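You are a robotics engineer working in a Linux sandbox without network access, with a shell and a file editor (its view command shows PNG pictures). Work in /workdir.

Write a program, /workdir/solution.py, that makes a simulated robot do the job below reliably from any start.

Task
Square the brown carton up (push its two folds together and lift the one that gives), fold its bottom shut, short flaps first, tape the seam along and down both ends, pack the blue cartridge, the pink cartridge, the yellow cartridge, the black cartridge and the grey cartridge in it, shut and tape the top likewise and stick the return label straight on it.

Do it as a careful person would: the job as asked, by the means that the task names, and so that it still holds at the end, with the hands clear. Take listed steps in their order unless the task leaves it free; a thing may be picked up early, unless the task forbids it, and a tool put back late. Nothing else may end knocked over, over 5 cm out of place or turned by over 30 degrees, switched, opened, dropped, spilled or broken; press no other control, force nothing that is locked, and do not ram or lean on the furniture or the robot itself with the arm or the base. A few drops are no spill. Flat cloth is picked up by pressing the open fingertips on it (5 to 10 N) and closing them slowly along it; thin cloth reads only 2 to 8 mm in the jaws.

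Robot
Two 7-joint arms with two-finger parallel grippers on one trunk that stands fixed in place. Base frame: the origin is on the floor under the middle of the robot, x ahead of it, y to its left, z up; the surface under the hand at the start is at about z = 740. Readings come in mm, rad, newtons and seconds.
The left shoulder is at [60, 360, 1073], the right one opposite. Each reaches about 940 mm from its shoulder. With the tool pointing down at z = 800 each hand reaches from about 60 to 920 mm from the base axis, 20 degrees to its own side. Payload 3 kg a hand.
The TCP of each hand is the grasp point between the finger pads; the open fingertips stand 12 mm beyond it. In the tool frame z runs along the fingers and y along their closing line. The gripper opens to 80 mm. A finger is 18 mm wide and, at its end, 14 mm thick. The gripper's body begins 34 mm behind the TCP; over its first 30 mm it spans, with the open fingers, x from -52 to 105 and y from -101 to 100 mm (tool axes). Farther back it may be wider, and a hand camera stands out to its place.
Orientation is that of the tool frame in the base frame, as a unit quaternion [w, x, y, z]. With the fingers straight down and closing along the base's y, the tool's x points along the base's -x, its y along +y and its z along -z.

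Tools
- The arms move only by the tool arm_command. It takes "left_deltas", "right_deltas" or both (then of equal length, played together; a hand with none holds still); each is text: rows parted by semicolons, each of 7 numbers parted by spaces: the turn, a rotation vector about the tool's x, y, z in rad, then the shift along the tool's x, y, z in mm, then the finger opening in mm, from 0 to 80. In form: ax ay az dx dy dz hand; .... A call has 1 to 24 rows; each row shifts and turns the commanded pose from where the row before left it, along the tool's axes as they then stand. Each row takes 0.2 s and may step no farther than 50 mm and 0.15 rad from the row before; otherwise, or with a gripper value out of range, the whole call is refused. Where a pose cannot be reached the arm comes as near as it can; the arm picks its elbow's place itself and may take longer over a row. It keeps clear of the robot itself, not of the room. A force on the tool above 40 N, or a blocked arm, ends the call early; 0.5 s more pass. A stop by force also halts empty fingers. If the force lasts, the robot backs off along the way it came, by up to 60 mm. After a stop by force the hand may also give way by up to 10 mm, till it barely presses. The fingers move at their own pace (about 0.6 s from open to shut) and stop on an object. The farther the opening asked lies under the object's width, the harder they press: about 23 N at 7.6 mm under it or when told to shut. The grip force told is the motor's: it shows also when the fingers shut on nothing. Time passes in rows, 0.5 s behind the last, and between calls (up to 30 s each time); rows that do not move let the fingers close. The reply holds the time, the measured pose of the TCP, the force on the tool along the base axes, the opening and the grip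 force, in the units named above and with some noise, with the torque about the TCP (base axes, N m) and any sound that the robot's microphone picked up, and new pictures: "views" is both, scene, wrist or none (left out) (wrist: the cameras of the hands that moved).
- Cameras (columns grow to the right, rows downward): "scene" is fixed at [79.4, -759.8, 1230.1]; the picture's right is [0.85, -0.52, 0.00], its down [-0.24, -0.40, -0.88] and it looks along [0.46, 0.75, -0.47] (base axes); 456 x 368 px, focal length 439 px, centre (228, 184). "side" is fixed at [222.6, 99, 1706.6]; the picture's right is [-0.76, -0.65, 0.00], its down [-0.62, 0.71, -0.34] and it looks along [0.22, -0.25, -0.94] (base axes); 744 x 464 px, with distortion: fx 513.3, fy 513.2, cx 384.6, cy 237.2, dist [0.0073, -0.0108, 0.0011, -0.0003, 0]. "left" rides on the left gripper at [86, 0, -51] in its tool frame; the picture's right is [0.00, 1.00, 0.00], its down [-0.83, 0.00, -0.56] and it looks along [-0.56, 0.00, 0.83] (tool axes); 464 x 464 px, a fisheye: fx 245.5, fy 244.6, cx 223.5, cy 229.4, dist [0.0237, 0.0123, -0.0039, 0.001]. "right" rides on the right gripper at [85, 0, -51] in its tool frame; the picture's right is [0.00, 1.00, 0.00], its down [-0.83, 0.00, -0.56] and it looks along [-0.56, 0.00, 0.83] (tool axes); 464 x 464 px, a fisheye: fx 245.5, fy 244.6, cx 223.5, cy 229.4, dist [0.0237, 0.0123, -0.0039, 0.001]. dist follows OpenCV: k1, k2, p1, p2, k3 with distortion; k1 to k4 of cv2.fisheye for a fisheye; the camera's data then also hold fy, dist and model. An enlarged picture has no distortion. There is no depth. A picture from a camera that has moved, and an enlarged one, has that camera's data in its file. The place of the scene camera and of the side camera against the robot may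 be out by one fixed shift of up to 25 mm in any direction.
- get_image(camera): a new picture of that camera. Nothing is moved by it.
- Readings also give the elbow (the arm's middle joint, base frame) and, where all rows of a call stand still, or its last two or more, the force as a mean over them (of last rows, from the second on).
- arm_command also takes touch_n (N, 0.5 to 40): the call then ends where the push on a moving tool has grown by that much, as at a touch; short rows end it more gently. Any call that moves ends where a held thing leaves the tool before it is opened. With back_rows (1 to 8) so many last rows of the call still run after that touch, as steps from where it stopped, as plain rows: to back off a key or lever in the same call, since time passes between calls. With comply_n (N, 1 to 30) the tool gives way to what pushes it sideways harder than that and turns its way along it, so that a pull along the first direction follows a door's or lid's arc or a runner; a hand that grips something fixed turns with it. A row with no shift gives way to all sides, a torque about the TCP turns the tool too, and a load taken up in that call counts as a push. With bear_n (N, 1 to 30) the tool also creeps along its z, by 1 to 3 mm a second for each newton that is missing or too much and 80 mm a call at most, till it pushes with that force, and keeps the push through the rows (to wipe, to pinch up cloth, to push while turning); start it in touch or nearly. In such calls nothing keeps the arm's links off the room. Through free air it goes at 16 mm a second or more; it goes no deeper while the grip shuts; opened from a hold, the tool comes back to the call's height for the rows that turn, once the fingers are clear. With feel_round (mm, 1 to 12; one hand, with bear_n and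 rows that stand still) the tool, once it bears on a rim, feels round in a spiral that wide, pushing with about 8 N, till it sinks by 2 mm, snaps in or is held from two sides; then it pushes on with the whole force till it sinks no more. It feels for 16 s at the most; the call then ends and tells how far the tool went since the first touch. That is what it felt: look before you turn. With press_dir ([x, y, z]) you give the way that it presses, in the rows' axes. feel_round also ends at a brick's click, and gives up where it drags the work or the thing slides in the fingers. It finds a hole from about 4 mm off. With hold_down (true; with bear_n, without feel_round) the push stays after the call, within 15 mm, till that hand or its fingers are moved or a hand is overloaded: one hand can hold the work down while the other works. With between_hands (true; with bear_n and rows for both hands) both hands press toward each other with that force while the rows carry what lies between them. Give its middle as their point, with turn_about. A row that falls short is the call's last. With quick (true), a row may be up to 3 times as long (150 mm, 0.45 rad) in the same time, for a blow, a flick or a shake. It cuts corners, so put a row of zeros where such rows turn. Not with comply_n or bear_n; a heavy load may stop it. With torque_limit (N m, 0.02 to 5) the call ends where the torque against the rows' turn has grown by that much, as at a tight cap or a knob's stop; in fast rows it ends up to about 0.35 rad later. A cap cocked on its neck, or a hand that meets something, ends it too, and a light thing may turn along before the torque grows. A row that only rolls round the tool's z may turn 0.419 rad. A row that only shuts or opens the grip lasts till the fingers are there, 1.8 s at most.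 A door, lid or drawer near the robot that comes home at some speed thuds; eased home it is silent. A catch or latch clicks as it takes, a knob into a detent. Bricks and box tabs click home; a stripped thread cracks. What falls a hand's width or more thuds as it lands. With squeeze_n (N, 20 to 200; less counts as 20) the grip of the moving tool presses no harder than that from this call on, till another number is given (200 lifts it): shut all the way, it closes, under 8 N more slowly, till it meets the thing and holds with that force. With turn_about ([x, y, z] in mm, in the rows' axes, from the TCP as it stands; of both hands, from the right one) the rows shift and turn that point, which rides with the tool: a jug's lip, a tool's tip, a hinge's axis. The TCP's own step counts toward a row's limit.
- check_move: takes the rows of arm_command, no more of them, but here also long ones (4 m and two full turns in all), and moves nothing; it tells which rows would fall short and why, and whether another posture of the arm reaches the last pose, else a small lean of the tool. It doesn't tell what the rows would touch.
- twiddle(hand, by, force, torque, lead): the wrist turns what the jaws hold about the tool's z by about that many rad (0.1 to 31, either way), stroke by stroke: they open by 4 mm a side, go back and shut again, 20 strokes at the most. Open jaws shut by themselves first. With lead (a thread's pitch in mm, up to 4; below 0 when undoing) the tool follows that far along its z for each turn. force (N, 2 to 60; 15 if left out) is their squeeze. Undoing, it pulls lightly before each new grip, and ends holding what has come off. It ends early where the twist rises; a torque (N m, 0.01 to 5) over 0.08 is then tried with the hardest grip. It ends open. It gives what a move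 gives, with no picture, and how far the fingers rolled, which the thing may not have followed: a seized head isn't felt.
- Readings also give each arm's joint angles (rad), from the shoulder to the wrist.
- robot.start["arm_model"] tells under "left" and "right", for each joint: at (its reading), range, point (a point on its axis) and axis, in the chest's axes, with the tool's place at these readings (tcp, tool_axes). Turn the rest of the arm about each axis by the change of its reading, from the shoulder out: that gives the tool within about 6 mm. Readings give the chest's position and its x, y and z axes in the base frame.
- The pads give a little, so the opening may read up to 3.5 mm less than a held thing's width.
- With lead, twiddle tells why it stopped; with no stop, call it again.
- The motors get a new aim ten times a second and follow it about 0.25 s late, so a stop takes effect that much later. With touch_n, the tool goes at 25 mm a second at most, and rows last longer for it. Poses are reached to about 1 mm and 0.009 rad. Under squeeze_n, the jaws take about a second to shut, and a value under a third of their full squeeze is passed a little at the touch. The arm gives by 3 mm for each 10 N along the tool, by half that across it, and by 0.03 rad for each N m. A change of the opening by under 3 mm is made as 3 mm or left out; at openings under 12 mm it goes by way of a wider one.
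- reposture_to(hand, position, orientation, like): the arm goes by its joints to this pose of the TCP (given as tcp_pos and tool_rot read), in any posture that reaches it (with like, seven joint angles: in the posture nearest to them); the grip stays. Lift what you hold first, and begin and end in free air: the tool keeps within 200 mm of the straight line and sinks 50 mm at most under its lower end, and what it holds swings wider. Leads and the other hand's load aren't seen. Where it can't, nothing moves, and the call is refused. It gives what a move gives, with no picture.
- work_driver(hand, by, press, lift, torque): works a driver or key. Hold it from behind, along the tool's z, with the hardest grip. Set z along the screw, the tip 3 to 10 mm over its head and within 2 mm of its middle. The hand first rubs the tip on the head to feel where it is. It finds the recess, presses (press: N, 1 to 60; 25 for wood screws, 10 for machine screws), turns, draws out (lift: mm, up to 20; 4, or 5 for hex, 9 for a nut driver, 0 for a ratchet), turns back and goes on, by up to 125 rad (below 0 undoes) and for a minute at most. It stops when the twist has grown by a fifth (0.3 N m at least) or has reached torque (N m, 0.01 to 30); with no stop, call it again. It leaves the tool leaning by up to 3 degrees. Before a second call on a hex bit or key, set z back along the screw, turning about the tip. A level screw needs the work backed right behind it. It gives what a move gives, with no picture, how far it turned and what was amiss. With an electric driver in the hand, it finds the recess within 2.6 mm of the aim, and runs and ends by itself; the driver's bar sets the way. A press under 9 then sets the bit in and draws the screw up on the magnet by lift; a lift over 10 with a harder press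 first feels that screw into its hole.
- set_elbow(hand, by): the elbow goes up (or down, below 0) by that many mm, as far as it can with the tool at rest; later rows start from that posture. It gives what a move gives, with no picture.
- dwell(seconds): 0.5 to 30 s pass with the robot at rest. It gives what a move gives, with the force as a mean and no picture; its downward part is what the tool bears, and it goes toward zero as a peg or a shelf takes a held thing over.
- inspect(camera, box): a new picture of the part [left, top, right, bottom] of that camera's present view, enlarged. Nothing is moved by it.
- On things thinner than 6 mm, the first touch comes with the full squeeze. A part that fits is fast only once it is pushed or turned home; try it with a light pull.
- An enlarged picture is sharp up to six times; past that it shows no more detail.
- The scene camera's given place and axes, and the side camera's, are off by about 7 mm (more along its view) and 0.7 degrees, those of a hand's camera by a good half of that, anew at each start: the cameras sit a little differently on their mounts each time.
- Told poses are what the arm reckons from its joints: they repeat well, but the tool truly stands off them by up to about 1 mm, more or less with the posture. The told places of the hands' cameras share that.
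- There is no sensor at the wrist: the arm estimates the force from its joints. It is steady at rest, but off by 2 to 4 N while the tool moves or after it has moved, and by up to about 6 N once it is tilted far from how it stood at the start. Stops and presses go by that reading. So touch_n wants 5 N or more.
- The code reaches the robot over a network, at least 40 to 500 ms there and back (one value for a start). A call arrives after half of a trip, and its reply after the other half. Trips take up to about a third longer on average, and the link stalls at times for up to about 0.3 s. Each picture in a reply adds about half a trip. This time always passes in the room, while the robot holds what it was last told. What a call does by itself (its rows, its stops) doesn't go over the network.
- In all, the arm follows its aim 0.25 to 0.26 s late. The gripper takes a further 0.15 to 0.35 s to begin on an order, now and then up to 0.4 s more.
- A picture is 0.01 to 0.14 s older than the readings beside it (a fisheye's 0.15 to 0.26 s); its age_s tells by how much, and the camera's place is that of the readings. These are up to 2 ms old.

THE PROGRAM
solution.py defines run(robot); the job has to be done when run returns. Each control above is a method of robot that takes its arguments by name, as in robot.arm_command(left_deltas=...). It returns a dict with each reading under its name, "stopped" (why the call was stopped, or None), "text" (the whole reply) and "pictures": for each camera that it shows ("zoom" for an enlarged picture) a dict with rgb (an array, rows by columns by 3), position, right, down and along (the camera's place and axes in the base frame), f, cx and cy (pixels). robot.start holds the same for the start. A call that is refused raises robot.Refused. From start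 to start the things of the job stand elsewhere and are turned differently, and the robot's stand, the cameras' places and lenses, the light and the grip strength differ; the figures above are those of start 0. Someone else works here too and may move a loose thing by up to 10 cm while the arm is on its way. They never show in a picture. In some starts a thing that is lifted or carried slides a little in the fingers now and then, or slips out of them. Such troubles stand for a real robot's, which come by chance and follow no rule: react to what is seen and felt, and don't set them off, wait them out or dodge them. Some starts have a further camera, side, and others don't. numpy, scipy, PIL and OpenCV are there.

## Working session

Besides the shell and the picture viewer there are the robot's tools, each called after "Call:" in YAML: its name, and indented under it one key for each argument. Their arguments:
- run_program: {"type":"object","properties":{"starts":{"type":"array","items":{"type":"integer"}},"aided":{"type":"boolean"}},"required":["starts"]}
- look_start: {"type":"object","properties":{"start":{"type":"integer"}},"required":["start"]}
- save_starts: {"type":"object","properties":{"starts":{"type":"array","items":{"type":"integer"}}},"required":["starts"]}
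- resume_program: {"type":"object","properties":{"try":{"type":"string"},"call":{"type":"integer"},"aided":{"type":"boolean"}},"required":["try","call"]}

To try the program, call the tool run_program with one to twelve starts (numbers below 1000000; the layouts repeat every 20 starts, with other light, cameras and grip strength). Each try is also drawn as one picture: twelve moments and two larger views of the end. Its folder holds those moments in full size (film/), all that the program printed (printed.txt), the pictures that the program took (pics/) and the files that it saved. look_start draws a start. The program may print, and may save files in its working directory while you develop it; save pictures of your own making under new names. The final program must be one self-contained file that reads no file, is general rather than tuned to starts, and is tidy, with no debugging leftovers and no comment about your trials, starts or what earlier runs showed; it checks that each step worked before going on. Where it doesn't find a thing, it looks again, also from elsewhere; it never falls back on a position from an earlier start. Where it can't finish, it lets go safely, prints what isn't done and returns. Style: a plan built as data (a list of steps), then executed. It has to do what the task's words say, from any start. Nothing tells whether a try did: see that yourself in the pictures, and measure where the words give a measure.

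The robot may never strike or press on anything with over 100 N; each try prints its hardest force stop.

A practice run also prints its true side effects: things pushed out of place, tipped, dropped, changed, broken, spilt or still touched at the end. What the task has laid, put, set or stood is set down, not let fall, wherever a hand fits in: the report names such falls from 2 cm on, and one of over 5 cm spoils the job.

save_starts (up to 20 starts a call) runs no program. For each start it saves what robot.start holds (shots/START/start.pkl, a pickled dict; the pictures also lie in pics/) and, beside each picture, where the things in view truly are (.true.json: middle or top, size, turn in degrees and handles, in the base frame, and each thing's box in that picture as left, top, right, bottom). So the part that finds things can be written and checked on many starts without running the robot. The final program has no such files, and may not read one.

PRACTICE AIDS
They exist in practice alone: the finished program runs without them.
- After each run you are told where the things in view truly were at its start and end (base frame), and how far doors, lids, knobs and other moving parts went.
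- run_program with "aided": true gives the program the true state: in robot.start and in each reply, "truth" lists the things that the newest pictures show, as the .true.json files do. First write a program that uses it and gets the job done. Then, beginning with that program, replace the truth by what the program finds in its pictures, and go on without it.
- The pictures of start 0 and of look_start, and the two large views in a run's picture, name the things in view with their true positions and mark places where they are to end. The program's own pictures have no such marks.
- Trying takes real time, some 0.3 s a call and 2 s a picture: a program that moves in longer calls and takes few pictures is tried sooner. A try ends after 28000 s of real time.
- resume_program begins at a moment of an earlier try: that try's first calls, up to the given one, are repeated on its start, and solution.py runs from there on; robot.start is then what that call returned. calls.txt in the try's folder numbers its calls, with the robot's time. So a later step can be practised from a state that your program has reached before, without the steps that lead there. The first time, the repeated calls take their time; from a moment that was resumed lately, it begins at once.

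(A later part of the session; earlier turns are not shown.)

```bash
cd /workdir; cat src/a_base.py src/b_arms.py
```

```text
"""Square up a flat carton, tape its bottom, pack five cartridges, tape its top and label it.

Lengths are in mm, angles in degrees and forces in N, all in the robot's base frame.
"""
import itertools
from collections import Counter, namedtuple

import cv2
import numpy as np
from scipy.optimize import least_squares
from scipy.spatial.transform import Rotation

# ------------------------------------------------------------------ sizes

TABLE = 740.0
SAFE = TABLE + 330                  # a hand at this height clears everything on the table
LENGTH, WIDTH, DEPTH = 220.0, 150.0, 102.0      # the carton between its creases
CARD, FLAP = 3.5, 75.0              # thickness of the card, length of a flap
RIM_INVERTED = TABLE + FLAP + DEPTH     # creases of the upper long flaps, bottom up
RIM_UPRIGHT = TABLE + CARD + DEPTH - 2      # the same, standing on its shut bottom
FLOOR = TABLE + 2 * CARD            # inside the upright carton
SHORT_DROP = 4.0                    # the short flaps are creased this much lower
CARTRIDGE = np.array([84.0, 24.0, 40.0])
STICKER = np.array([6.5, 0.0, 0.0]), np.array([61.0, 24.0, 31.0])      # middle and size, on both sides of it
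CHIP = np.array([-31.0, 0.0, 0.0]), np.array([12.0, 12.0, 40.0])        # the same, on its top
HANDLE = 20.0                       # width of the top of the tape gun's handle
HANDLE_HEIGHT = 29.0                # of its middle, while the gun lies on its side plate
LABEL = np.array([100.0, 64.0])
LABEL_HEIGHT = TABLE + 75           # of the label in its feeder
TIP = 12.0                          # the fingertips stand this far beyond the TCP
FINGER = 14.0                       # thickness of a fingertip
WRIST = 210.0, 88.0                 # the wrist's middle lies this far behind the TCP and off the tool's axis
REACH = 700.0                       # from the shoulder to the wrist's middle
CAMERA = np.array([86.0, 0.0, -51.0])       # in the tool frame
CAMERA_TILT = 34.0                  # its view leans this far from the fingers toward the tool's -x
COLOURS = ('blue', 'pink', 'yellow', 'black', 'grey')
ATTEMPTS = 4                        # at any one step
HANDS = ('left', 'right')
SIDE = {'left': -1, 'right': 1}
PARKED = {'left': np.array([480, 400, SAFE + 20]), 'right': np.array([400, -650, SAFE + 20])}
X, Y, Z = np.eye(3)


class Trouble(Exception):
    """A step did not work."""


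def require(condition, complaint):
    if not condition:
        raise Trouble(complaint)


# ------------------------------------------------------------------ geometry

def sin(angle):
    return np.sin(np.radians(angle))


def cos(angle):
    return np.cos(np.radians(angle))


def wrap(angle, period=360):
    return (angle + period / 2) % period - period / 2


def unit(vector):
    return np.asarray(vector, float) / np.linalg.norm(vector)


def heading(yaw):
    return np.array([cos(yaw), sin(yaw), 0.0])


def yaw_of(vector):
    return np.degrees(np.arctan2(vector[1], vector[0]))


def turn(axis, angle):
    return Rotation.from_rotvec(unit(axis) * np.radians(angle)).as_matrix()


def rotation_vector(matrix):
    return Rotation.from_matrix(matrix).as_rotvec()


def axes(z, x):
    """Orientation with the given z axis and its x axis as near to x as can be."""
    z = unit(z)
    y = unit(np.cross(z, x))
    return np.column_stack([np.cross(y, z), y, z])


def leaning(toward, tilt, x):
    """Orientation of a hand that points down and leans its wrist toward a direction."""
    return axes(-Z * cos(tilt) - toward * sin(tilt), x)


def sweep(start, end, step):
    return np.linspace(start, end, int(np.ceil(abs(end - start) / step)) + 1)


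class Place(namedtuple('Place', 'x y yaw')):
    """A place on the table with its axes: u along the yaw and w to the left of it."""

    @property
    def u(self):
        return heading(self.yaw)

    @property
    def w(self):
        return heading(self.yaw + 90)

    def at(self, u=0.0, w=0.0, z=0.0):
        return np.array([self.x, self.y, z]) + self.u * u + self.w * w

    def shifted(self, u=0.0, w=0.0, yaw=0.0):
        return Place(*self.at(u, w)[:2], self.yaw + yaw)

    def toward(self, other, share):
        return Place(*(a + (b - a) * share for a, b in zip(self, other)))

    def distance(self, other):
        return np.hypot(self.x - other.x, self.y - other.y)

    def near(self, other, distance, angle):
        return self.distance(other) < distance and abs(wrap(self.yaw - other.yaw)) < angle


class Pose(namedtuple('Pose', 'p R grip')):
    """Position, orientation and opening of a hand."""

    def moved(self, shift):
        return self._replace(p=self.p + shift)

    def raised(self, height):
        return self.moved(Z * max(0.0, height - self.p[2]))

    def opened(self, grip):
        return self._replace(grip=grip)

    def turned(self, local, angle):
        return self._replace(R=self.R @ turn(local, angle))

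    def point(self, local):
        return self.p + self.R @ local


class Block(namedtuple('Block', 'p R size')):
    """Middle, axes and size of a square block."""

    def corners(self):
        return self.p + (np.array(list(itertools.product((-0.5, 0.5), repeat=3))) * self.size) @ self.R.T

    def distances(self, points):
        beyond = np.abs((points - self.p) @ self.R) - self.size / 2
        return np.linalg.norm(np.maximum(beyond, 0), axis=1) + np.minimum(beyond.max(1), 0)


def standing(place, length, width, low, high):
    return Block(place.at(z=(low + high) / 2), turn(Z, place.yaw), np.array([length, width, high - low]))


def pose_with(local, point, R, grip):
    """The pose that puts a point given in the tool frame on a point in the room."""
    return Pose(point - R @ np.asarray(local, float), R, grip)


def tips_on(point, R, grip, normal):
    """The pose in which both fingertips touch a surface with their edges on both sides of a point."""
    edge = -8 * np.clip(normal @ R[:, 0] / 0.15, -1, 1)
    return pose_with((edge, 0, TIP - 1), point, R, grip)


def by_hand(pairs):
    """Turn a list of {hand: pose} into {hand: list of poses}."""
    return {hand: [pair[hand] for pair in pairs] for hand in pairs[0]}


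# ------------------------------------------------------------------ arms

class Kinematics:
    """Chooses postures of one arm that stay away from its joint limits."""

    def __init__(self, model, chest):
        self.rest = np.array(model['at'])
        self.points = np.array(model['point']) + chest
        self.axes = np.array([unit(axis) for axis in model['axis']])
        self.tcp = np.array(model['tcp']) + chest
        self.tool = np.array(model['tool_axes']).T
        self.low, self.high = np.array(model['range']).T
        self.skew = np.array([np.cross(np.eye(3), axis) for axis in self.axes])

    def forward(self, q):
        """Tool position and orientation, joint points and joint axes for a stack of postures."""
        angle = (q - self.rest)[..., None, None]
        turns = np.eye(3) + np.sin(angle) * self.skew + (1 - np.cos(angle)) * (self.skew @ self.skew)
        R, shift, points, directions = np.tile(np.eye(3), (len(q), 1, 1)), np.zeros((len(q), 3)), [], []
        for i, point in enumerate(self.points):
            points.append(R @ point + shift)
            directions.append(R @ self.axes[i])
            R = R @ turns[:, i]
            shift = points[-1] - R @ point
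        return R @ self.tcp + shift, R @ self.tool, np.stack(points, 1), np.stack(directions, 1)

    def strain(self, q):
        """How awkward the postures are, and the gradient of that."""
        near = np.maximum(0, 0.6 - (q - self.low)) - np.maximum(0, 0.6 - (self.high - q))
        gradient = -6 * near
        gradient[:, 2] += 0.4 * q[:, 2]
        return 3 * (near ** 2).sum(1) + 0.2 * q[:, 2] ** 2, gradient

    def solve(self, pose, q, rounds):
        for k in range(rounds):
            p, R, points, directions = self.forward(q)
            error = np.c_[(pose.p - p) / 300, rotation_vector(pose.R @ R.transpose(0, 2, 1))]
            Jt = np.concatenate([np.cross(directions, p[:, None] - points) / 300, directions], 2)
            J = Jt.transpose(0, 2, 1)
            inverse = Jt @ np.linalg.inv(J @ Jt + 1e-3 * np.eye(6))
            step = inverse @ error[..., None]
            if k < rounds - 4:
                step -= 0.25 * (np.eye(7) - inverse @ J) @ self.strain(q)[1][..., None]
            step = step[..., 0]
            step *= np.minimum(1, 0.4 / (np.abs(step).max(1, keepdims=True) + 1e-9))
            q = np.clip(q + step, self.low + 0.02, self.high - 0.02)
        return q, self.strain(q)[0] + 100 * np.linalg.norm(error, axis=1)

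    def posture(self, poses):
        """The best posture in which to begin a path, and the worst strain along the path."""
        wrist = poses[0].point(-200 * Z) - self.points[0]
        swing = np.arctan2(wrist[1], wrist[0]) * self.axes[0, 2]
        seeds = [[swing, 0.3, 0, 2, bend, 1.2, roll] for bend in (-1.3, 0, 1.3) for roll in (-2.6, -0.8, 1.0)]
        first, worst = self.solve(poses[0], np.array(seeds), 40)
        q = first
        for pose in poses[1:]:
            q, strain = self.solve(pose, q, 16)
            worst = np.maximum(worst, strain)
        return first[worst.argmin()], worst.min()


class Arms:
    """Moves the hands through poses and keeps track of what they were told."""

    def __init__(self, robot):
        self.robot = robot
        self.reading = robot.start
        chest = np.array(robot.start['chest position'], float)
        self.kinematics = {hand: Kinematics(robot.start['arm_model'][hand], chest) for hand in HANDS}
        self.aim = {hand: self.pose(hand) for hand in HANDS}

    def pose(self, hand):
        quaternion = np.roll(self.reading[hand + '_tool_rot'], -1)
        return Pose(np.array(self.reading[hand + '_tcp_pos'], float),
                    Rotation.from_quat(quaternion).as_matrix(), self.width(hand))

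    def width(self, hand):
        return float(np.clip(self.reading[hand + '_grip_width'], 0, 80))

    def force(self, hand):
        return np.array(self.reading[hand + '_wrist_force'], float)

    def shoulder(self, hand):
        return self.kinematics[hand].points[0]

    def strain(self, **paths):
        return max(self.kinematics[hand].posture(path)[1] for hand, path in paths.items())

    def carrying_strain(self, hand, taking, putting):
        """The strain along two paths, plus how far the wrist has to unwind on its way from one to the other."""
        (first, strain), (second, more) = (self.kinematics[hand].posture(path) for path in (taking, putting))
        return strain + more + abs((second - first)[[4, 6]].sum())

    def rows(self, paths, step, swing):
        """Cut the paths into rows of equal count for all hands."""
        rows = {hand: [] for hand in paths}
        now = {hand: self.aim[hand] for hand in paths}
        for goals in zip(*paths.values()):
            goals = dict(zip(paths, goals))
            turns = {hand: rotation_vector(now[hand].R.T @ goals[hand].R) for hand in paths}
            count = int(np.ceil(max(max(np.linalg.norm(goals[hand].p - now[hand].p) / step,
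                                        np.linalg.norm(turns[hand]) / swing, 1) for hand in paths)))
            for hand, goal in goals.items():
                R, part = now[hand].R, turns[hand] / count
                for _ in range(count):
                    rows[hand].append([*part, *R.T @ (goal.p - now[hand].p) / count, goal.grip])
                    R = R @ Rotation.from_rotvec(part).as_matrix()
            now = goals
        return rows

    def move(self, step=40, swing=0.14, hold=0, touch=None, squeeze=None, slack=6, **paths):
        """Move one hand or both through poses. With touch, tell whether they met something."""
        paths = {hand: [path] if isinstance(path, Pose) else list(path) for hand, path in paths.items()}
        rows = self.rows(paths, step, swing)
        for hand, path in paths.items():
            rows[hand] += [[0] * 6 + [path[-1].grip]] * hold
        options = {name: force for name, force in (('touch_n', touch), ('squeeze_n', squeeze)) if force}
        for i in range(0, len(rows[hand]), 24):
            text = {hand + '_deltas': ';'.join(' '.join('%.5f' % v for v in row) for row in rows[hand][i:i + 24])
                    for hand in paths}
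            self.reading = self.robot.arm_command(views='none', **text, **options)
            if self.reading['stopped']:
                for hand in HANDS:
                    grip = rows[hand][i][-1] if hand in paths else self.aim[hand].grip
                    self.aim[hand] = self.pose(hand).opened(grip)
                require(touch and 'as much as was asked' in self.reading['stopped'], self.reading['stopped'])
                return True
        for hand, path in paths.items():
            self.aim[hand] = path[-1]
        short = [hand for hand in paths if self.shortfall(hand) > slack]
        require(not short, 'the %s hand fell short of its pose' % ' and the '.join(short))
        return False

    def shortfall(self, hand):
        """How far a hand is from its aim, beyond what it gives under load. Its aim follows if it is far."""
        pose, aim = self.pose(hand), self.aim[hand]
        give = np.linalg.norm(self.force(hand))
        miss = max(np.linalg.norm(pose.p - aim.p) - 0.5 * give,
                   75 * np.linalg.norm(rotation_vector(pose.R.T @ aim.R)) - 0.25 * give)
        if miss > 6:
            self.aim[hand] = pose.opened(aim.grip)
        return miss

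    def shift(self, shift, *hands, **options):
        return self.move(**{hand: self.aim[hand].moved(shift) for hand in hands}, **options)

    def wait(self, seconds):
        self.reading = self.robot.dwell(seconds=seconds)

    def grip(self, hand, opening, squeeze=None):
        self.move(**{hand: self.aim[hand].opened(opening)}, hold=4, squeeze=squeeze)
        return self.width(hand)

    def within_reach(self, hand, pose):
        """The pose, drawn toward the shoulder as far as it has to be for the arm to reach it with ease."""
        for _ in range(40):
            arm = pose.point(-WRIST[0] * Z) - self.shoulder(hand)
            along = arm @ pose.R[:, 2]
            if np.hypot(along, np.sqrt(arm @ arm - along ** 2) - WRIST[1]) < REACH:
                break
            pose = pose.moved(-5 * unit(arm * [1, 1, 0]))
        return pose

    def climb(self, hand, pose, height):
        """The way up from a pose to a height."""
        return [self.within_reach(hand, pose.raised(z)) for z in np.linspace(pose.p[2], height, 5)[1:]]

    def rise(self, *hands, height=SAFE):
        low = {hand: self.climb(hand, self.aim[hand], height) for hand in hands if self.aim[hand].p[2] < height - 1}
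        if low:
            self.move(**low, step=48, slack=80)

    def swing_to(self, hand, pose, posture):
        """Go by the joints to a pose, in a posture like the given one. Tell whether there is a way."""
        quaternion = np.roll(Rotation.from_matrix(pose.R).as_quat(), 1)
        grip = self.aim[hand].grip
        try:
            self.reading = self.robot.reposture_to(hand=hand, position=pose.p.tolist(),
                                                   orientation=quaternion.tolist(), like=posture.tolist())
        except self.robot.Refused:
            return False
        if self.reading['stopped']:
            self.aim[hand] = self.pose(hand).opened(grip)
            raise Trouble(self.reading['stopped'])
        self.aim[hand] = pose.opened(grip)
        return self.shortfall(hand) <= 6

    def swing_level(self, hand, pose, posture, cuts=2):
        """Swing to a pose; where the hand would stray or sink on the way, make two swings of it."""
        kinematics, start = self.kinematics[hand], self.aim[hand].p
        halfway = (posture + self.reading[hand + '_joint angles'])[None] / 2
        p, R = (part[0] for part in kinematics.forward(halfway)[:2])
        middle = (start + pose.p) / 2
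        if not cuts or np.linalg.norm(p - middle) < 160 and p[2] > min(start[2], pose.p[2]) - 35:
            return self.swing_to(hand, pose, posture)
        stop = self.within_reach(hand, Pose(p + (middle - p) / 3, R, 0).raised(middle[2]))
        self.swing_level(hand, stop, kinematics.solve(stop, halfway, 4)[0][0], cuts - 1)
        return self.swing_level(hand, pose, posture, cuts - 1)

    def travel(self, hand, pose, then):
        """Swing to a pose in a posture that suits the poses that follow."""
        posture, _ = self.kinematics[hand].posture([pose, *then[::max(1, len(then) // 8)], then[-1]])
        return self.swing_level(hand, pose, posture)

    def bring(self, height=SAFE, **paths):
        """Bring the hands through free air to the beginnings of their paths, but no lower than height."""
        self.rise(*paths, height=height)
        goals = {hand: self.within_reach(hand, path[0].raised(height)) for hand, path in paths.items()}
        waiting = list(paths)
        for aside in (0, 0, 80, 80, 160, 160):
            waiting = [hand for hand in waiting
                       if not self.travel(hand, goals[hand].moved(-SIDE[hand] * aside * Y), paths[hand])]
        if any(np.linalg.norm(self.aim[hand].p - goal.p) > 1 for hand, goal in goals.items()):
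            self.move(**goals, slack=20 if waiting else 60)

    def approach(self, height=SAFE, **paths):
        """Bring the hands over the beginnings of their paths and down onto them."""
        self.bring(height, **paths)
        self.move(**{hand: self.climb(hand, path[0], height)[-2::-1] + path[:1] for hand, path in paths.items()},
                  step=30, hold=1)

    def park(self, *hands):
        homes = {hand: Pose(PARKED[hand], axes(-Z, -X), self.aim[hand].grip) for hand in hands}
        self.bring(**{hand: [home] for hand, home in homes.items() if np.linalg.norm(self.aim[hand].p - home.p) > 1})
```

```bash
cd /workdir; cat src/d_poses.py
```

```text
# ------------------------------------------------------------------ where the hands go

def pressing_flat(flat, lift):
    """Fingertips of both hands on top of the flat carton."""
    return {hand: tips_on(flat.at(110 * side, 0, TABLE + 11.3 + 1.3 * side + lift),
                          leaning(side * flat.u, 20 + 5 * side, -flat.u), 60, Z) for hand, side in SIDE.items()}


def fold_line(angle):
    """Where along the flat carton its rising fold is kept while it opens."""
    return (LENGTH + WIDTH) / 2 + np.interp(angle, [35, 60], [0, 20])


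def backstop(flat, angle, squeeze):
    """The left hand against the fold that stays on the table."""
    tilt = np.interp(angle, [41, 85], [0, 33])
    u = fold_line(angle) - LENGTH - WIDTH * cos(angle) + squeeze
    height = TABLE + np.interp(angle, [28, 40], [2, 4.5]) + 18 * sin(tilt)
    return pose_with((-9, 0, TIP), flat.at(u, 0, height), leaning(-flat.u, tilt, -flat.u), 50)


def between_folds(flat, angle, squeeze):
    """Both hands against the two folds of the carton, which is opened to an angle."""
    fold = flat.at(fold_line(angle) - squeeze / 2, 0, TABLE + 9 + WIDTH * sin(angle))
    return {'left': backstop(flat, angle, squeeze / 2), 'right': pose_with((-9, 0, 0), fold, axes(-Z, flat.u), 50)}


def astride_fold(flat, crease, angle, press, grip=16):
    """The right fingers astride the raised fold, whose wall is hinged at u = crease."""
    steep = np.interp(angle, [25, 55], [72, 60])
    inset = 16 / sin(steep) if angle < steep else 16 * (sin(steep) + cos(steep) * cos(angle) / sin(angle))
    u = crease + (WIDTH - press) * cos(angle) + CARD * sin(angle) - inset
    roof = flat.at(u, 0, TABLE + 2 * CARD + (WIDTH - press) * sin(angle))
    return pose_with((0, grip / 2, TIP), roof, leaning(flat.u, 90 - steep, -flat.w), grip)


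def standing_up(tube, angle, goal, hand, skew):
    """A pinch on the upper bottom flap of the lying carton, and the way that stands it up at goal."""
    side = SIDE[hand]
    ahead = tube.w * cos(skew) - side * tube.u * sin(skew)
    flap = tube.at(WIDTH * cos(angle) + 50 * side, 10 - DEPTH / 2 - FLAP, TABLE + 1.5 * CARD + WIDTH * sin(angle))
    pinch = Pose(flap, axes(ahead, side * tube.u), 0)
    middle = tube.shifted(WIDTH / 2 * cos(angle))
    path = []
    for share in np.linspace(0, 1, 13):
        place, pitch = middle.toward(goal, share), 90 * share
        R = turn(Z, place.yaw - tube.yaw) @ turn(tube.u, -pitch)
        height = TABLE + 15 + (CARD + WIDTH / 2) * cos(pitch) + (DEPTH / 2 + FLAP) * sin(pitch)
        offset = pinch.p - middle.at(z=TABLE + CARD + WIDTH / 2)
        path.append(Pose(place.at(z=height) + R @ offset, R @ pinch.R, 0))
    return pinch, path


def on_flap(hinge, inward, x, angle, reach, tilt, grip, face=1, gap=0):
    """The inner fingertip on the outer (face 1) or inner (face -1) side of a flap that leans inward by angle."""
    R = leaning(-inward, tilt, x)
    inner = np.sign(R[:, 1] @ inward)
    along = inward * sin(angle) + Z * cos(angle)
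    normal = face * (Z * sin(angle) - inward * cos(angle))
    if face > 0 and angle < -tilt:
        edge = hinge + along * FLAP + normal * CARD / 2 - inward * gap
        return pose_with((0, inner * (grip / 2 + FINGER), TIP - 15), edge, R, grip)
    clear = (CARD if face > 0 else 0) + FINGER / 2 * abs(R[:, 1] @ normal) + gap
    return pose_with((0, inner * (grip + FINGER) / 2, TIP), hinge + along * reach + normal * clear, R, grip)


def on_short_flaps(box, rim, shear, angle, gap=0):
    across = box.w * sin(shear) + box.u * cos(shear)
    reach, tilt = np.interp(angle, [90, 130], [50, 42]), np.interp(angle, [110, 152], [25, 15])
    return {hand: on_flap(box.at(side * LENGTH / 2, 0, rim - SHORT_DROP), -side * np.cross(across, Z), -across,
                          angle, reach, tilt, 80, gap=gap) for hand, side in SIDE.items()}


def on_long_flaps(box, rim, angle, gap=0):
    reach = np.interp(angle, [-15, 20, 70], [60, 48, 40])
    tilt, grip = np.interp(angle, [-20, 15], [15, 35]), np.interp(angle, [-70, -25], [10, 80])
    return {hand: on_flap(box.at(0, side * WIDTH / 2, rim), -side * box.w, side * box.u,
                          angle, reach, tilt, grip, gap=gap) for hand, side in SIDE.items()}


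def inside_long_flaps(box, rim, angle, gap=0):
    tilt, grip = np.interp(angle, [-70, -30], [15, 25]), np.interp(angle, [-90, -30], [40, 80])
    return {hand: on_flap(box.at(0, side * WIDTH / 2, rim), -side * box.w, side * box.u,
                          angle, 55, tilt, grip, face=-1, gap=gap) for hand, side in SIDE.items()}


def squeezing(box, height, gap, ends, tilt):
    """Both hands against the end walls or the long walls of the carton."""
    across, half = (box.u, LENGTH / 2) if ends else (box.w, WIDTH / 2)
    return {hand: tips_on(box.at(z=height) + side * across * (half + CARD + gap),
                          leaning(side * across, tilt, side * across), 60, side * across)
            for hand, side in SIDE.items()}


def rolling(box, height, gap, pitch, roll):
    """Both hands against the end walls, pitched down from level and rolled about the carton's length."""
    poses = {}
    for hand, side in SIDE.items():
        out = side * box.u
        R = turn(box.u, roll) @ leaning(out, 90 - pitch, out * sin(pitch) - Z * cos(pitch))
        poses[hand] = tips_on(box.at(side * (LENGTH / 2 + CARD + gap), 0, height), R, 60, out)
    return poses


def holding_down(box, rim, angle):
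    """The left fingertips on the nearer long flap, clear of the seam."""
    spot = box.at(0, 22 * sin(angle) - CARD * cos(angle) - WIDTH / 2, rim + 22 * cos(angle) + CARD * sin(angle))
    return tips_on(spot, leaning(-box.w, 55, Z), 70, Z)


ROLLER = np.array([223.0, -32.0, 29.0])     # in the gun's frame: from the handle's middle, on the table
END = LENGTH / 2 + CARD + 12                # along the carton, where the roller's middle is as it touches an end wall
GUN_OUTLINE = (120, 25, 52), (-61, 0, 10), (223, -32, 12)      # circles round its roll, its butt and its roller
GUN_GRASP = Pose(np.array([54.0, 0.0, 30.0]), axes(-Z, -X), 0)


def gun_lying(place, grasp, lift=0):
    """The right hand on the gun that lies on the table."""
    return Gun(*place, HANDLE_HEIGHT + lift).holding(grasp)


def gun_raising(place, grasp, aloft, yaw):
    """The way on which the lying gun is lifted and swung till it hangs head down, where its weight can't turn it."""
    way = [gun_lying(place, grasp, lift) for lift in (30, 170)]
    for share in np.linspace(0, 1, 6)[1:]:
        turned = place.shifted(yaw=wrap(yaw - place.yaw) * share)
        R = turn(turned.w, 90 * share) @ gun_lying(turned, grasp).R
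        way.append(Pose(way[1].p + (aloft - way[1].p) * [share, share, np.sqrt(share)], R, 0))
    return way


def on_butt(place, a, height, lean):
    """The right hand near the butt of a gun that points along a place, leaning toward its head."""
    return Pose(place.at(a, 0, TABLE + height), leaning(place.u, lean, -place.u), 0)


def tipping_gun(home):
    """The way on which a gun that hangs by its butt is swung past upright and laid down on its other side."""
    back = home.shifted(yaw=180)
    arc = [on_butt(back, 305 * cos(angle) - 255, 30 * cos(angle) + 292 * sin(angle), 15 + angle * 0.4)
           for angle in sweep(78, 2, 8)]
    return [on_butt(back, -190, 310, -10), on_butt(back, -190, 310, 46), *arc]


def fetching(gun, home):
    """The pinch on a fallen gun, opened to the width it holds, and ways that lay it on its plate, the best first."""
    goals = home, home.shifted(60), home.shifted(-60), home.shifted(170, 0, 180)
    if gun.rest == ON_PLATE:
        return gun._replace(roll=0).holding(GUN_GRASP).opened(22), [[gun_lying(home, GUN_GRASP, z) for z in (100, 25)]]
    if gun.rest == OVERTURNED:
        pinch = on_butt(gun.place, -42, max(17, gun.height - 42 * sin(gun.slope)), -6 - gun.slope)
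        return pinch.opened(22), [tipping_gun(goal) for goal in goals]
    height, slope, roll = gun.rest              # on edge: it is set down leaning, so that it tips over
    grasp = Pose(np.array([114, 27 + 35 * sin(roll), 28]), axes(-Y * roll, -X), 54)
    if gun.rest == ON_HEAD:
        grasp = Pose(np.array([20, 0, HANDLE_HEIGHT]), axes(heading(70), -X), 34)
    return (gun.holding(grasp).opened(grasp.grip),
            [[Gun(*goal.shifted(w=-35 * sin(roll)), height + z, slope, roll / 2).holding(grasp) for z in (100, 30)]
             for goal in goals])


def carrying(start, end, turns):
    """The way between two poses, on which the hand makes so many whole turns more than it has to."""
    swing = rotation_vector(end.R @ start.R.T)
    return [Pose(start.p + (end.p - start.p) * share,
                 turn(Z, 360 * turns * share) @ Rotation.from_rotvec(swing * share).as_matrix() @ start.R, 0)
            for share in np.linspace(0, 1, 7)]


def gun_working(box, rim, grasp, along, height, lean, aside=0, bank=0):
    """The right hand with the gun's roller over the seam, its handle leaning ahead."""
    R = turn(box.u, bank) @ turn(box.w, lean) @ axes(box.w, -Z)
    return Pose(box.at(along, aside, rim + CARD + height) + R @ (grasp.p - ROLLER), R @ grasp.R, 0)


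def hand_outline(pose):
    """Points on the outside of a hand: fingertips, fingers, body, drive, camera and wrist."""
    finger = pose.grip / 2 + np.array([0, 0.5, 1]) * FINGER
    parts = (((-9, 0, 9), finger, (TIP, 0)), ((-9, 9), finger[2:] + 10, (-22,)), ((-20, 20), range(1, 102, 20), (-34,)),
             ((-52,), (16,), (-44, -78)), ((90, 105), (13,), (-47, -66)), ((-45, 45), (0, 30), (-100, -150, -200)))
    points = np.array([point for part in parts for point in itertools.product(*part)])
    return pose.p + np.r_[points, points * [1, -1, 1]] @ pose.R.T


def cartridge_pinches(cartridge):
    """Pinches on the corners of a cartridge, each with its drawbacks. With a slant, its other end hangs low."""
    slants = {27: 0, 36: 1, 45: 2, 54: 3, 18: 4, 9: 6, 0: 7}
    for (closing, other), s, t, slant in itertools.product(((1, 2), (2, 1)), (-1, 1), (-1, 1), slants):
        along, down = cartridge.R[:, 0] * s, cartridge.R[:, other] * t
        R = axes(down * cos(slant) + along * sin(slant), along * cos(slant) - down * sin(slant))
        p = cartridge.p - (along * CARTRIDGE[0] + down * CARTRIDGE[other]) / 2 + R @ (15 * sin(45 - slant) + 1, 0, 6)
        if -R[2, 2] > cos(50) and (cartridge.p - p) @ R[:, 2] > 10:
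            for room in (18, 13, 8):
                yield Pose(p, R, CARTRIDGE[closing] + room), slants[slant] + 4 * closing - room / 5 - along[1] / 2


def in_carton(box, hand, held, w, lift=0, grip=0):
    """A hand as deep in the open carton as it fits with the cartridge that is given in its frame."""
    height = max(TABLE + 75, FLOOR + 1 + held.corners()[:, 2].max())
    u = np.clip(9 - held.p[0], -45, -7)
    return Pose(box.at(SIDE[hand] * u, w, height + lift), axes(-Z, SIDE[hand] * box.u), grip)


def label_pinch(label, side, back, lift, grip):
    """The left fingers at the end of the label that stands out of its feeder, with the camera on one side."""
    return Pose(label.at(-46 - back, 0, TABLE + 78 + lift), leaning(-label.u, 30, side * label.w), grip)


def taking_label(label, side):
    """The way on which the lower finger gets under the label's end, bends it up, and the hand peels it off."""
    stations = (19, 22, 40), (0, 0, 40), (-2, 3, 25), (-3, 8, 14), (-3, 18, 0), (-10, 42, 0), (-30, 107, 0)
    return [label_pinch(label, side, *station) for station in stations]


def laying(spot, side, back, lift, grip=0):
    """The left fingertips with the label's end, behind and above the spot that its middle is to lie on."""
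    return pose_with(TIP * Z, spot.at(-back, 0, RIM_UPRIGHT + CARD + lift), leaning(-spot.u, 45, side * spot.w), grip)


def laying_label(spot, side):
    """The way on which the label's free end meets the carton, and the rest is swung down about it."""
    arc = [laying(spot, side, np.sqrt(92 ** 2 - lift ** 2) - 50, lift) for lift in (72, 62, 50, 40, 30, 20, 12)]
    return [laying(spot, side, 20, 95), *arc]


DAB = 5, 2.5, 0.5, -1.5, -3.5, -3.5, 5      # heights of the fingertips in one gentle press


def dabbing(spot, u, lift, grip=30):
    """The right fingertips on the label."""
    return tips_on(spot.at(u, 0, RIM_UPRIGHT + CARD + lift), leaning(spot.u, 25, spot.u), grip, Z)
```

```bash
cd /workdir; sed -n 1,360p src/c_eyes.py
```

```text
# ------------------------------------------------------------------ pictures

OPEN_TIPS = np.array([[3.8, -42.9, 0.0], [3.8, 42.9, 0.0]])    # their middles in the tool frame


class View:
    """A picture of a hand's fisheye camera, with the camera's mounting error and colour cast taken out."""

    def __init__(self, picture, opening=80, mount=np.zeros(6), white=np.ones(3)):
        self.picture, self.opening = picture, opening
        self.rgb = picture['rgb'].astype(np.float32) / np.float32(white)
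        self.focal = np.array([picture['f'], picture.get('fy', picture['f'])])
        self.centre = np.array([picture['cx'], picture['cy']])
        self.told = np.column_stack([picture['right'], picture['down'], picture['along']])
        self.remount(mount)

    def remount(self, mount):
        self.p = self.picture['position'] + self.told @ mount[:3]
        self.R = self.told @ Rotation.from_rotvec(np.radians(mount[3:])).as_matrix()

    def bent(self, angle):
        return angle * np.polyval([*self.picture['dist'][::-1], 1], angle ** 2)

    def pixels(self, points):
        local = (points - self.p) @ self.R
        radius = np.linalg.norm(local[..., :2], axis=-1, keepdims=True) + 1e-9
        return self.centre + self.focal * local[..., :2] / radius * self.bent(np.arctan2(radius, local[..., 2:]))

    def directions(self, pixels):
        """Lines of sight in the camera's own axes."""
        offset = (pixels - self.centre) / self.focal
        radius = np.linalg.norm(offset, axis=1, keepdims=True) + 1e-9
        angles = np.linspace(0, 1.5, 300)
        angle = np.interp(radius, self.bent(angles), angles)
        return np.c_[offset / radius * np.sin(angle), np.cos(angle)]

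    def clear(self, pixels):
        """Which pixels show the room, not the rim of the lens or the fingers."""
        across, down = np.moveaxis((pixels - self.centre) / self.focal, -1, 0)
        inside = (pixels > 1).all(-1) & (pixels < np.array(self.rgb.shape[1::-1]) - 2).all(-1)
        between = (np.abs(across) < self.opening / 200 - 0.14) & (down < 0.55)
        return inside & (np.hypot(across, down) < 1.04) & (between | (down < 0.25))

    def sample(self, points):
        pixels = self.pixels(points).astype(np.float32)
        return cv2.remap(self.rgb, pixels, None, cv2.INTER_LINEAR), self.clear(pixels)

    def features(self):
        grey = cv2.resize(cv2.cvtColor(self.picture['rgb'], cv2.COLOR_RGB2GRAY), None, fx=2, fy=2,
                          interpolation=cv2.INTER_CUBIC)
        points, descriptors = cv2.SIFT_create(1500, contrastThreshold=0.02).detectAndCompute(grey, None)
        pixels = np.array([point.pt for point in points]) / 2 - 0.375
        keep = self.clear(pixels)
        return self.directions(pixels[keep]), descriptors[keep]


def soft(value, low, high):
    return np.clip((value - low) / (high - low), 0, 1)


def fingertips(views):
    """Lines of sight to the two open fingertips, which are black in all views of their hand."""
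    light = np.max([view.rgb.mean(-1) / np.percentile(view.rgb.mean(-1), 90) for view in views], 0)
    pixels = np.indices(light.shape)[::-1].reshape(2, -1).T
    across, down = ((pixels - views[0].centre) / views[0].focal).T
    weights = [soft(light.ravel(), 0.55, 0.4) * (np.hypot(across - side, down - 0.39) < 0.2) for side in (-0.44, 0.44)]
    return views[0].directions(np.array([weight @ pixels / weight.sum() for weight in weights]))


def find_mounts(views, poses):
    """How each hand's camera really sits: lines of sight to the same spot have to meet.

    The views of each hand end with one that was taken in the given pose of that hand.
    """
    features = [(view, *view.features()) for hand in HANDS for view in views[hand]]
    pairs = []
    for (first, rays, looks), (second, other_rays, other_looks) in itertools.combinations(features, 2):
        matches = cv2.BFMatcher().knnMatch(looks, other_looks, k=2)
        a, b = np.array([(m.queryIdx, m.trainIdx) for m, n in matches if m.distance < 0.75 * n.distance]
                        + [(0, 0)]).T
        pairs.append((first, second, rays[a], other_rays[b]))
    tips = {hand: fingertips(views[hand]) for hand in HANDS}

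    def misses(mounts):
        for hand, mount in zip(HANDS, mounts.reshape(2, 6)):
            for view in views[hand]:
                view.remount(mount)
        errors = []
        for first, second, a, b in pairs:
            base, a, b = unit(second.p - first.p), a @ first.R.T, b @ second.R.T
            errors.append(np.cross(a, b) @ base / np.sqrt(2.01 - (a @ base) ** 2 - (b @ base) ** 2))
        return np.degrees(np.concatenate(errors))

    def errors(mounts):
        spots = misses(mounts)[good] / noise
        own = [np.cross(views[hand][-1].R @ ray, poses[hand].point(tip) - views[hand][-1].p) / 0.18
               for hand in HANDS for ray, tip in zip(tips[hand], OPEN_TIPS)]
        return np.r_[spots / np.sqrt(1 + np.abs(spots)), np.ravel(own), mounts / spread]

    spread, mounts = np.tile([3, 3, 5, 0.35, 0.35, 0.35], 2), np.zeros(12)
    for noise in (0.5, 0.2, 0.1, 0.08):
        good = np.abs(misses(mounts)) < 4 * noise
        mounts = least_squares(errors, mounts, x_scale=spread).x
    return dict(zip(HANDS, mounts.reshape(2, 6)))


def shares(rgb):
    return np.moveaxis(rgb / (rgb.sum(-1, keepdims=True) + 0.02), -1, 0)


def hue(rgb):
    """Runs from 0 for red to 1 for yellow."""
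    r, g, b = shares(rgb)
    return (g - b) / np.maximum(r - b, 0.01)


def brown(rgb):
    r, _, b = shares(rgb)
    return soft(r - b, 0.04, 0.19) * soft(np.abs(hue(rgb) - 0.56), 0.25, 0.15)


def green(rgb):
    r, g, b = shares(rgb)
    return soft(g - r, 0.02, 0.11) * soft(g - b, -0.01, 0.01)


def navy(rgb):
    r, _, b = shares(rgb)
    return soft(b - r, 0.02, 0.06) * soft(rgb.mean(-1), 0.55, 0.35)


def neutral(rgb):
    return soft(np.ptp(rgb, axis=-1) / (rgb.sum(-1) + 0.15), 0.12, 0.07)


def blue(rgb):
    r, _, b = shares(rgb)
    return soft(b - r, 0.15, 0.3)


def pink(rgb):
    r, g, b = shares(rgb)
    return soft(r - g, 0.1, 0.25) * soft(b - g, 0, 0.05)


def yellow(rgb):
    _, g, b = shares(rgb)
    return soft(g - b, 0.15, 0.25) * soft(hue(rgb), 0.62, 0.72)


def black(rgb):
    return neutral(rgb) * soft(rgb.mean(-1), 0.45, 0.25)


def grey(rgb):
    return neutral(rgb) * soft(rgb.mean(-1), 0.15, 0.35) * soft(rgb.mean(-1), 0.95, 0.8)


def drab(rgb):
    """Much less brown than most of the picture, as black and grey look within the carton."""
    r, _, b = shares(rgb)
    return soft((r - b) / np.median(r - b), 0.7, 0.55) * (1 - blue(rgb) - pink(rgb))


INKS = {'blue': blue, 'pink': pink, 'yellow': yellow, 'black': black, 'grey': grey}


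def white_of(view):
    """The colour of the bare table below a camera."""
    rgb, clear = view.sample(grid(Place(view.p[0] + 40, view.p[1], 0), TABLE, 180, 4))
    rgb, light = rgb[clear], rgb[clear].sum(1)
    return np.median(rgb[(light > np.percentile(light, 60)) & (np.ptp(rgb, axis=1) < 0.12 * light)], 0)


def grid(place, z, half, mm):
    """Points of a level square about a place; rows run along its u and columns along its w."""
    steps = np.arange(-int(half / mm), int(half / mm) + 1) * mm
    return place.at(z=z) + steps[:, None, None] * place.u + steps[None, :, None] * place.w


class Chart:
    """Where a view shows one colour, cast onto a level plane."""

    def __init__(self, view, colour, place, z, half, mm):
        points = grid(place._replace(yaw=0), z, half, mm)
        self.rgb, clear = view.sample(points)
        self.view, self.p, self.R, self.corner, self.mm = view, view.p, view.R, points[0, 0], mm
        self.clear = clear.astype(np.float32)
        self.mask = colour(self.rgb) * self.clear

    def draw(self, solids):
        """The outline that convex solids would have in this chart."""
        canvas = np.zeros(np.multiply(self.mask.shape, 3), np.uint8)
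        for corners in solids:
            rays = (corners - self.view.p) @ self.view.R @ self.R.T
            hits = self.p + rays * (self.corner[2] - self.p[2]) / np.minimum(rays[:, 2:], -1)
            outline = np.int32(((hits - self.corner)[:, 1::-1] / self.mm * 3 + 1) * 16)
            cv2.fillConvexPoly(canvas, cv2.convexHull(outline), 255, shift=4)
        return cv2.resize(canvas, self.mask.shape, interpolation=cv2.INTER_AREA) * self.clear / 255

    def misfit(self, solids, blur):
        stride = max(1, int(blur / self.mm))
        errors = cv2.GaussianBlur(self.draw(solids) - self.mask, None, blur / self.mm)
        return errors[::stride, ::stride].ravel() * stride * self.mm

    def agreement(self, solids):
        """The part of the outline that has the colour inside it and not outside it."""
        drawn, ring = self.draw(solids), np.ones((2 * int(7 / self.mm) + 1,) * 2, np.uint8)
        inner, outer = drawn - cv2.erode(drawn, ring), (cv2.dilate(drawn, ring) - drawn) * self.clear
        return (inner * self.mask).sum() / (inner.sum() + 1) - (outer * self.mask).sum() / (outer.sum() + 1)


class CardChart(Chart):
    """A chart of brown card, however pale the light makes it, that leaves out the gun with its brown tape."""

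    def __init__(self, view, place, z, mm, gun):
        super().__init__(view, brown, place, z, 340, mm)
        if gun:
            self.clear *= 1 - self.draw([standing(gun.shifted(150), 180, 160, TABLE, TABLE + 56).corners()])
        near = cv2.dilate(self.mask, np.ones((2 * int(5 / mm) + 1,) * 2, np.uint8))
        self.mask *= self.clear / np.maximum(near, 0.55)


def search(charts, shape, centre, yaws):
    """The place near the charts' centre at which a shape covers their colour best."""
    best = -np.inf, centre
    for yaw in yaws:
        score = 0
        for chart in charts:
            drawn = chart.draw(shape(centre._replace(yaw=yaw)))
            pattern = 2 * drawn - cv2.dilate(drawn, np.ones((2 * int(15 / chart.mm) + 1,) * 2, np.uint8))
            score = score + cv2.filter2D(chart.mask - 0.4 * chart.clear, -1, pattern, borderType=cv2.BORDER_CONSTANT)
        spot = np.unravel_index(score.argmax(), score.shape)
        if score[spot] > best[0]:
            best = score[spot], Place(*(chart.corner[:2] + np.multiply(spot, chart.mm)), yaw)
    return best[1]


def fit(charts, shape, guess, spread, blurs=(12, 6, 3, 1.5)):
    """Adjust the numbers that describe a shape till its outlines match the charts."""
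    guess, spread = np.array(guess, float), np.array(spread, float)

    def errors(values, blur):
        solids = shape(values)
        return np.concatenate([chart.misfit(solids, blur) for chart in charts] + [(values - guess) / spread])

    values = guess
    for blur in blurs:
        for _ in range(4):
            steps = np.diag(np.minimum(spread / 3, max(1, blur / 3)))
            slopes = np.array([(errors(values + step, blur) - errors(values - step, blur)) / (2 * step.max())
                               for step in steps])
            change = -np.linalg.solve(slopes @ slopes.T, slopes @ errors(values, blur))
            values = values + change / max(1, np.abs(change).max() / (3 * blur))
            if np.abs(change).max() < blur / 8:
                break
    return values


def rectangle(view, centre, reach, size, z, mm, yaws):
    """The level rectangle of a size that has the clearest edge on every side, as (contrast, place)."""
    length, width = np.int32(np.round(np.divide(size, 2 * mm)))
    step, found = max(1, round(2 / mm)), []
    for yaw in yaws:
        points = grid(centre._replace(yaw=yaw), z, reach + size[0] / 2 + 5, mm)
        rgb, clear = view.sample(points)
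        image, cues = np.log(rgb + 0.05), []
        for axis, half, other in ((0, length, width), (1, width, length)):
            jump = (np.roll(image, step, axis) - np.roll(image, -step, axis)) * clear[..., None]
            along = 2 * int(other * 0.85) + 1
            edge = np.linalg.norm(cv2.blur(jump, (along, step | 1) if axis == 0 else (step | 1, along)), axis=-1)
            cues += [np.roll(edge, half, axis), np.roll(edge, -half, axis)]
        score = len(cues) / sum(1 / (cue + 0.01) for cue in cues)
        score *= np.linalg.norm(points - centre.at(z=z), axis=-1) <= reach
        found.append((score.max(), Place(*points.reshape(-1, 3)[score.argmax(), :2], yaw)))
    return max(found)


def table_edge(view, near):
    """The place on the table's front edge that is level with a place on it."""
    best = None
    for yaw in range(-12, 13):
        points = grid(Place(near.x - 200, near.y, yaw), TABLE, 400, 3)
        rgb, clear = view.sample(points)
        light = np.log(rgb.sum(-1) + 0.05)
        rise = np.percentile((np.roll(light, -2, 0) - np.roll(light, 2, 0)) * clear, 40, axis=1)
        middle = points[:, len(points) // 2]
        rise *= (middle[:, 0] > 150) & (middle[:, 0] < near.x - 80)
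        edges = np.flatnonzero((rise > 0.1) & (rise >= np.roll(rise, 1)) & (rise >= np.roll(rise, -1)))
        for row in edges[-1:]:
            option = round(middle[row, 0] / 30) + rise[row], Place(*middle[row, :2], yaw)
            best = max(best or option, option)
    require(best, "the table's edge is not to be seen")
    return best[1]


# ------------------------------------------------------------------ shapes of the things

def solid(origin, *edges):
    """The corners of a block that three edges span."""
    return origin + np.array(list(itertools.product((0, 1), repeat=3))) @ np.array(edges)


class Carton(namedtuple('Carton', 'place rim shear near right far left')):
    """The carton with the angle between its walls and the inward angles of its upper flaps.

    It stands with the creases of those flaps at the height rim, or, with no rim, lies with its front wall at place.
    """

    @property
    def middle(self):
        return self.place if self.rim else self.place.shifted(WIDTH / 2 * cos(self.shear))

    def centred(self, middle):
        return self._replace(place=middle if self.rim else middle.shifted(-WIDTH / 2 * cos(self.shear)))

    def with_flaps(self, short=None, long=None):
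        ends = {} if short is None else {'left': short, 'right': short}
        sides = {} if long is None else {'near': long, 'far': long}
        return self._replace(**ends, **sides)

    def numbers(self):
        return [*self.place, *self[2:7 if self.rim else 3]]

    def with_numbers(self, numbers):
        return Carton(Place(*numbers[:3]), self.rim, *numbers[3:], *self[len(numbers) - 1:])

    def shape(self):
        u = self.place.u
        across, up = (self.place.w, Z) if self.rim else (Z, self.place.w)
        slant = WIDTH * (u * cos(self.shear) + across * sin(self.shear))
        corner = self.place.at(z=self.rim - DEPTH / 2) - slant / 2 if self.rim else self.place.at(z=TABLE + CARD)
        corner = corner - u * LENGTH / 2
        solids = [solid(np.r_[corner[:2], TABLE], u * LENGTH, slant, Z)] if self.rim else []     # the shade within
        lower = 90 if self.rim == RIM_UPRIGHT else 0
        for edge, upper, drop in zip((u * LENGTH, slant, -u * LENGTH, -slant), self[3:], (0, SHORT_DROP) * 2):
            along = unit(edge)
            inward = across * (along @ u) - u * (along @ across)
            solids.append(solid(corner - up * (DEPTH / 2 - drop), edge, -inward * CARD, up * (DEPTH - 2 * drop)))
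            for end, angle in ((up, upper), (-up, lower)):
                solids.append(solid(corner + end * (DEPTH / 2 - drop) + along * 4, edge - along * 8,
                                    FLAP * (end * cos(angle) + inward * sin(angle)),
                                    CARD * (end * sin(angle) - inward * cos(angle))))
            corner = corner + edge
        return solids


def round_hub(radius, *heights):
    return np.array([(122 + radius * cos(angle), 26.5 + radius * sin(angle), z)
                     for angle in range(8, 360, 15) for z in heights])


GUN_HUB, GUN_AXLE, GUN_ROLL = round_hub(36.3, 54), round_hub(36.3, 4), round_hub(51, 5, 53)
GUN_HANDLE = np.array([(a, side * b, HANDLE_HEIGHT + up * z) for a in (-65, 63) for side in (-1, 1) for up in (-1, 1)
                       for b, z in ((10.5, 12), (7, 16.5))])
GUN_BOSS = solid([43, -9, 3], 20 * X, 18 * Y, 12 * Z)
GUN_PLATE = np.array([(47, 39, 0), (151, 39, 0), (232, -35, 0), (226, -45, 0), (47, -14, 0)])
ON_PLATE, OVERTURNED, ON_HEAD = (HANDLE_HEIGHT, 0, 0), (23, 4, -180), (163, -49, -90)     # height, slope and roll
GUN_RESTS = ON_HEAD, ON_PLATE, OVERTURNED, (36, 21, -90), (19, 7, 90)
```

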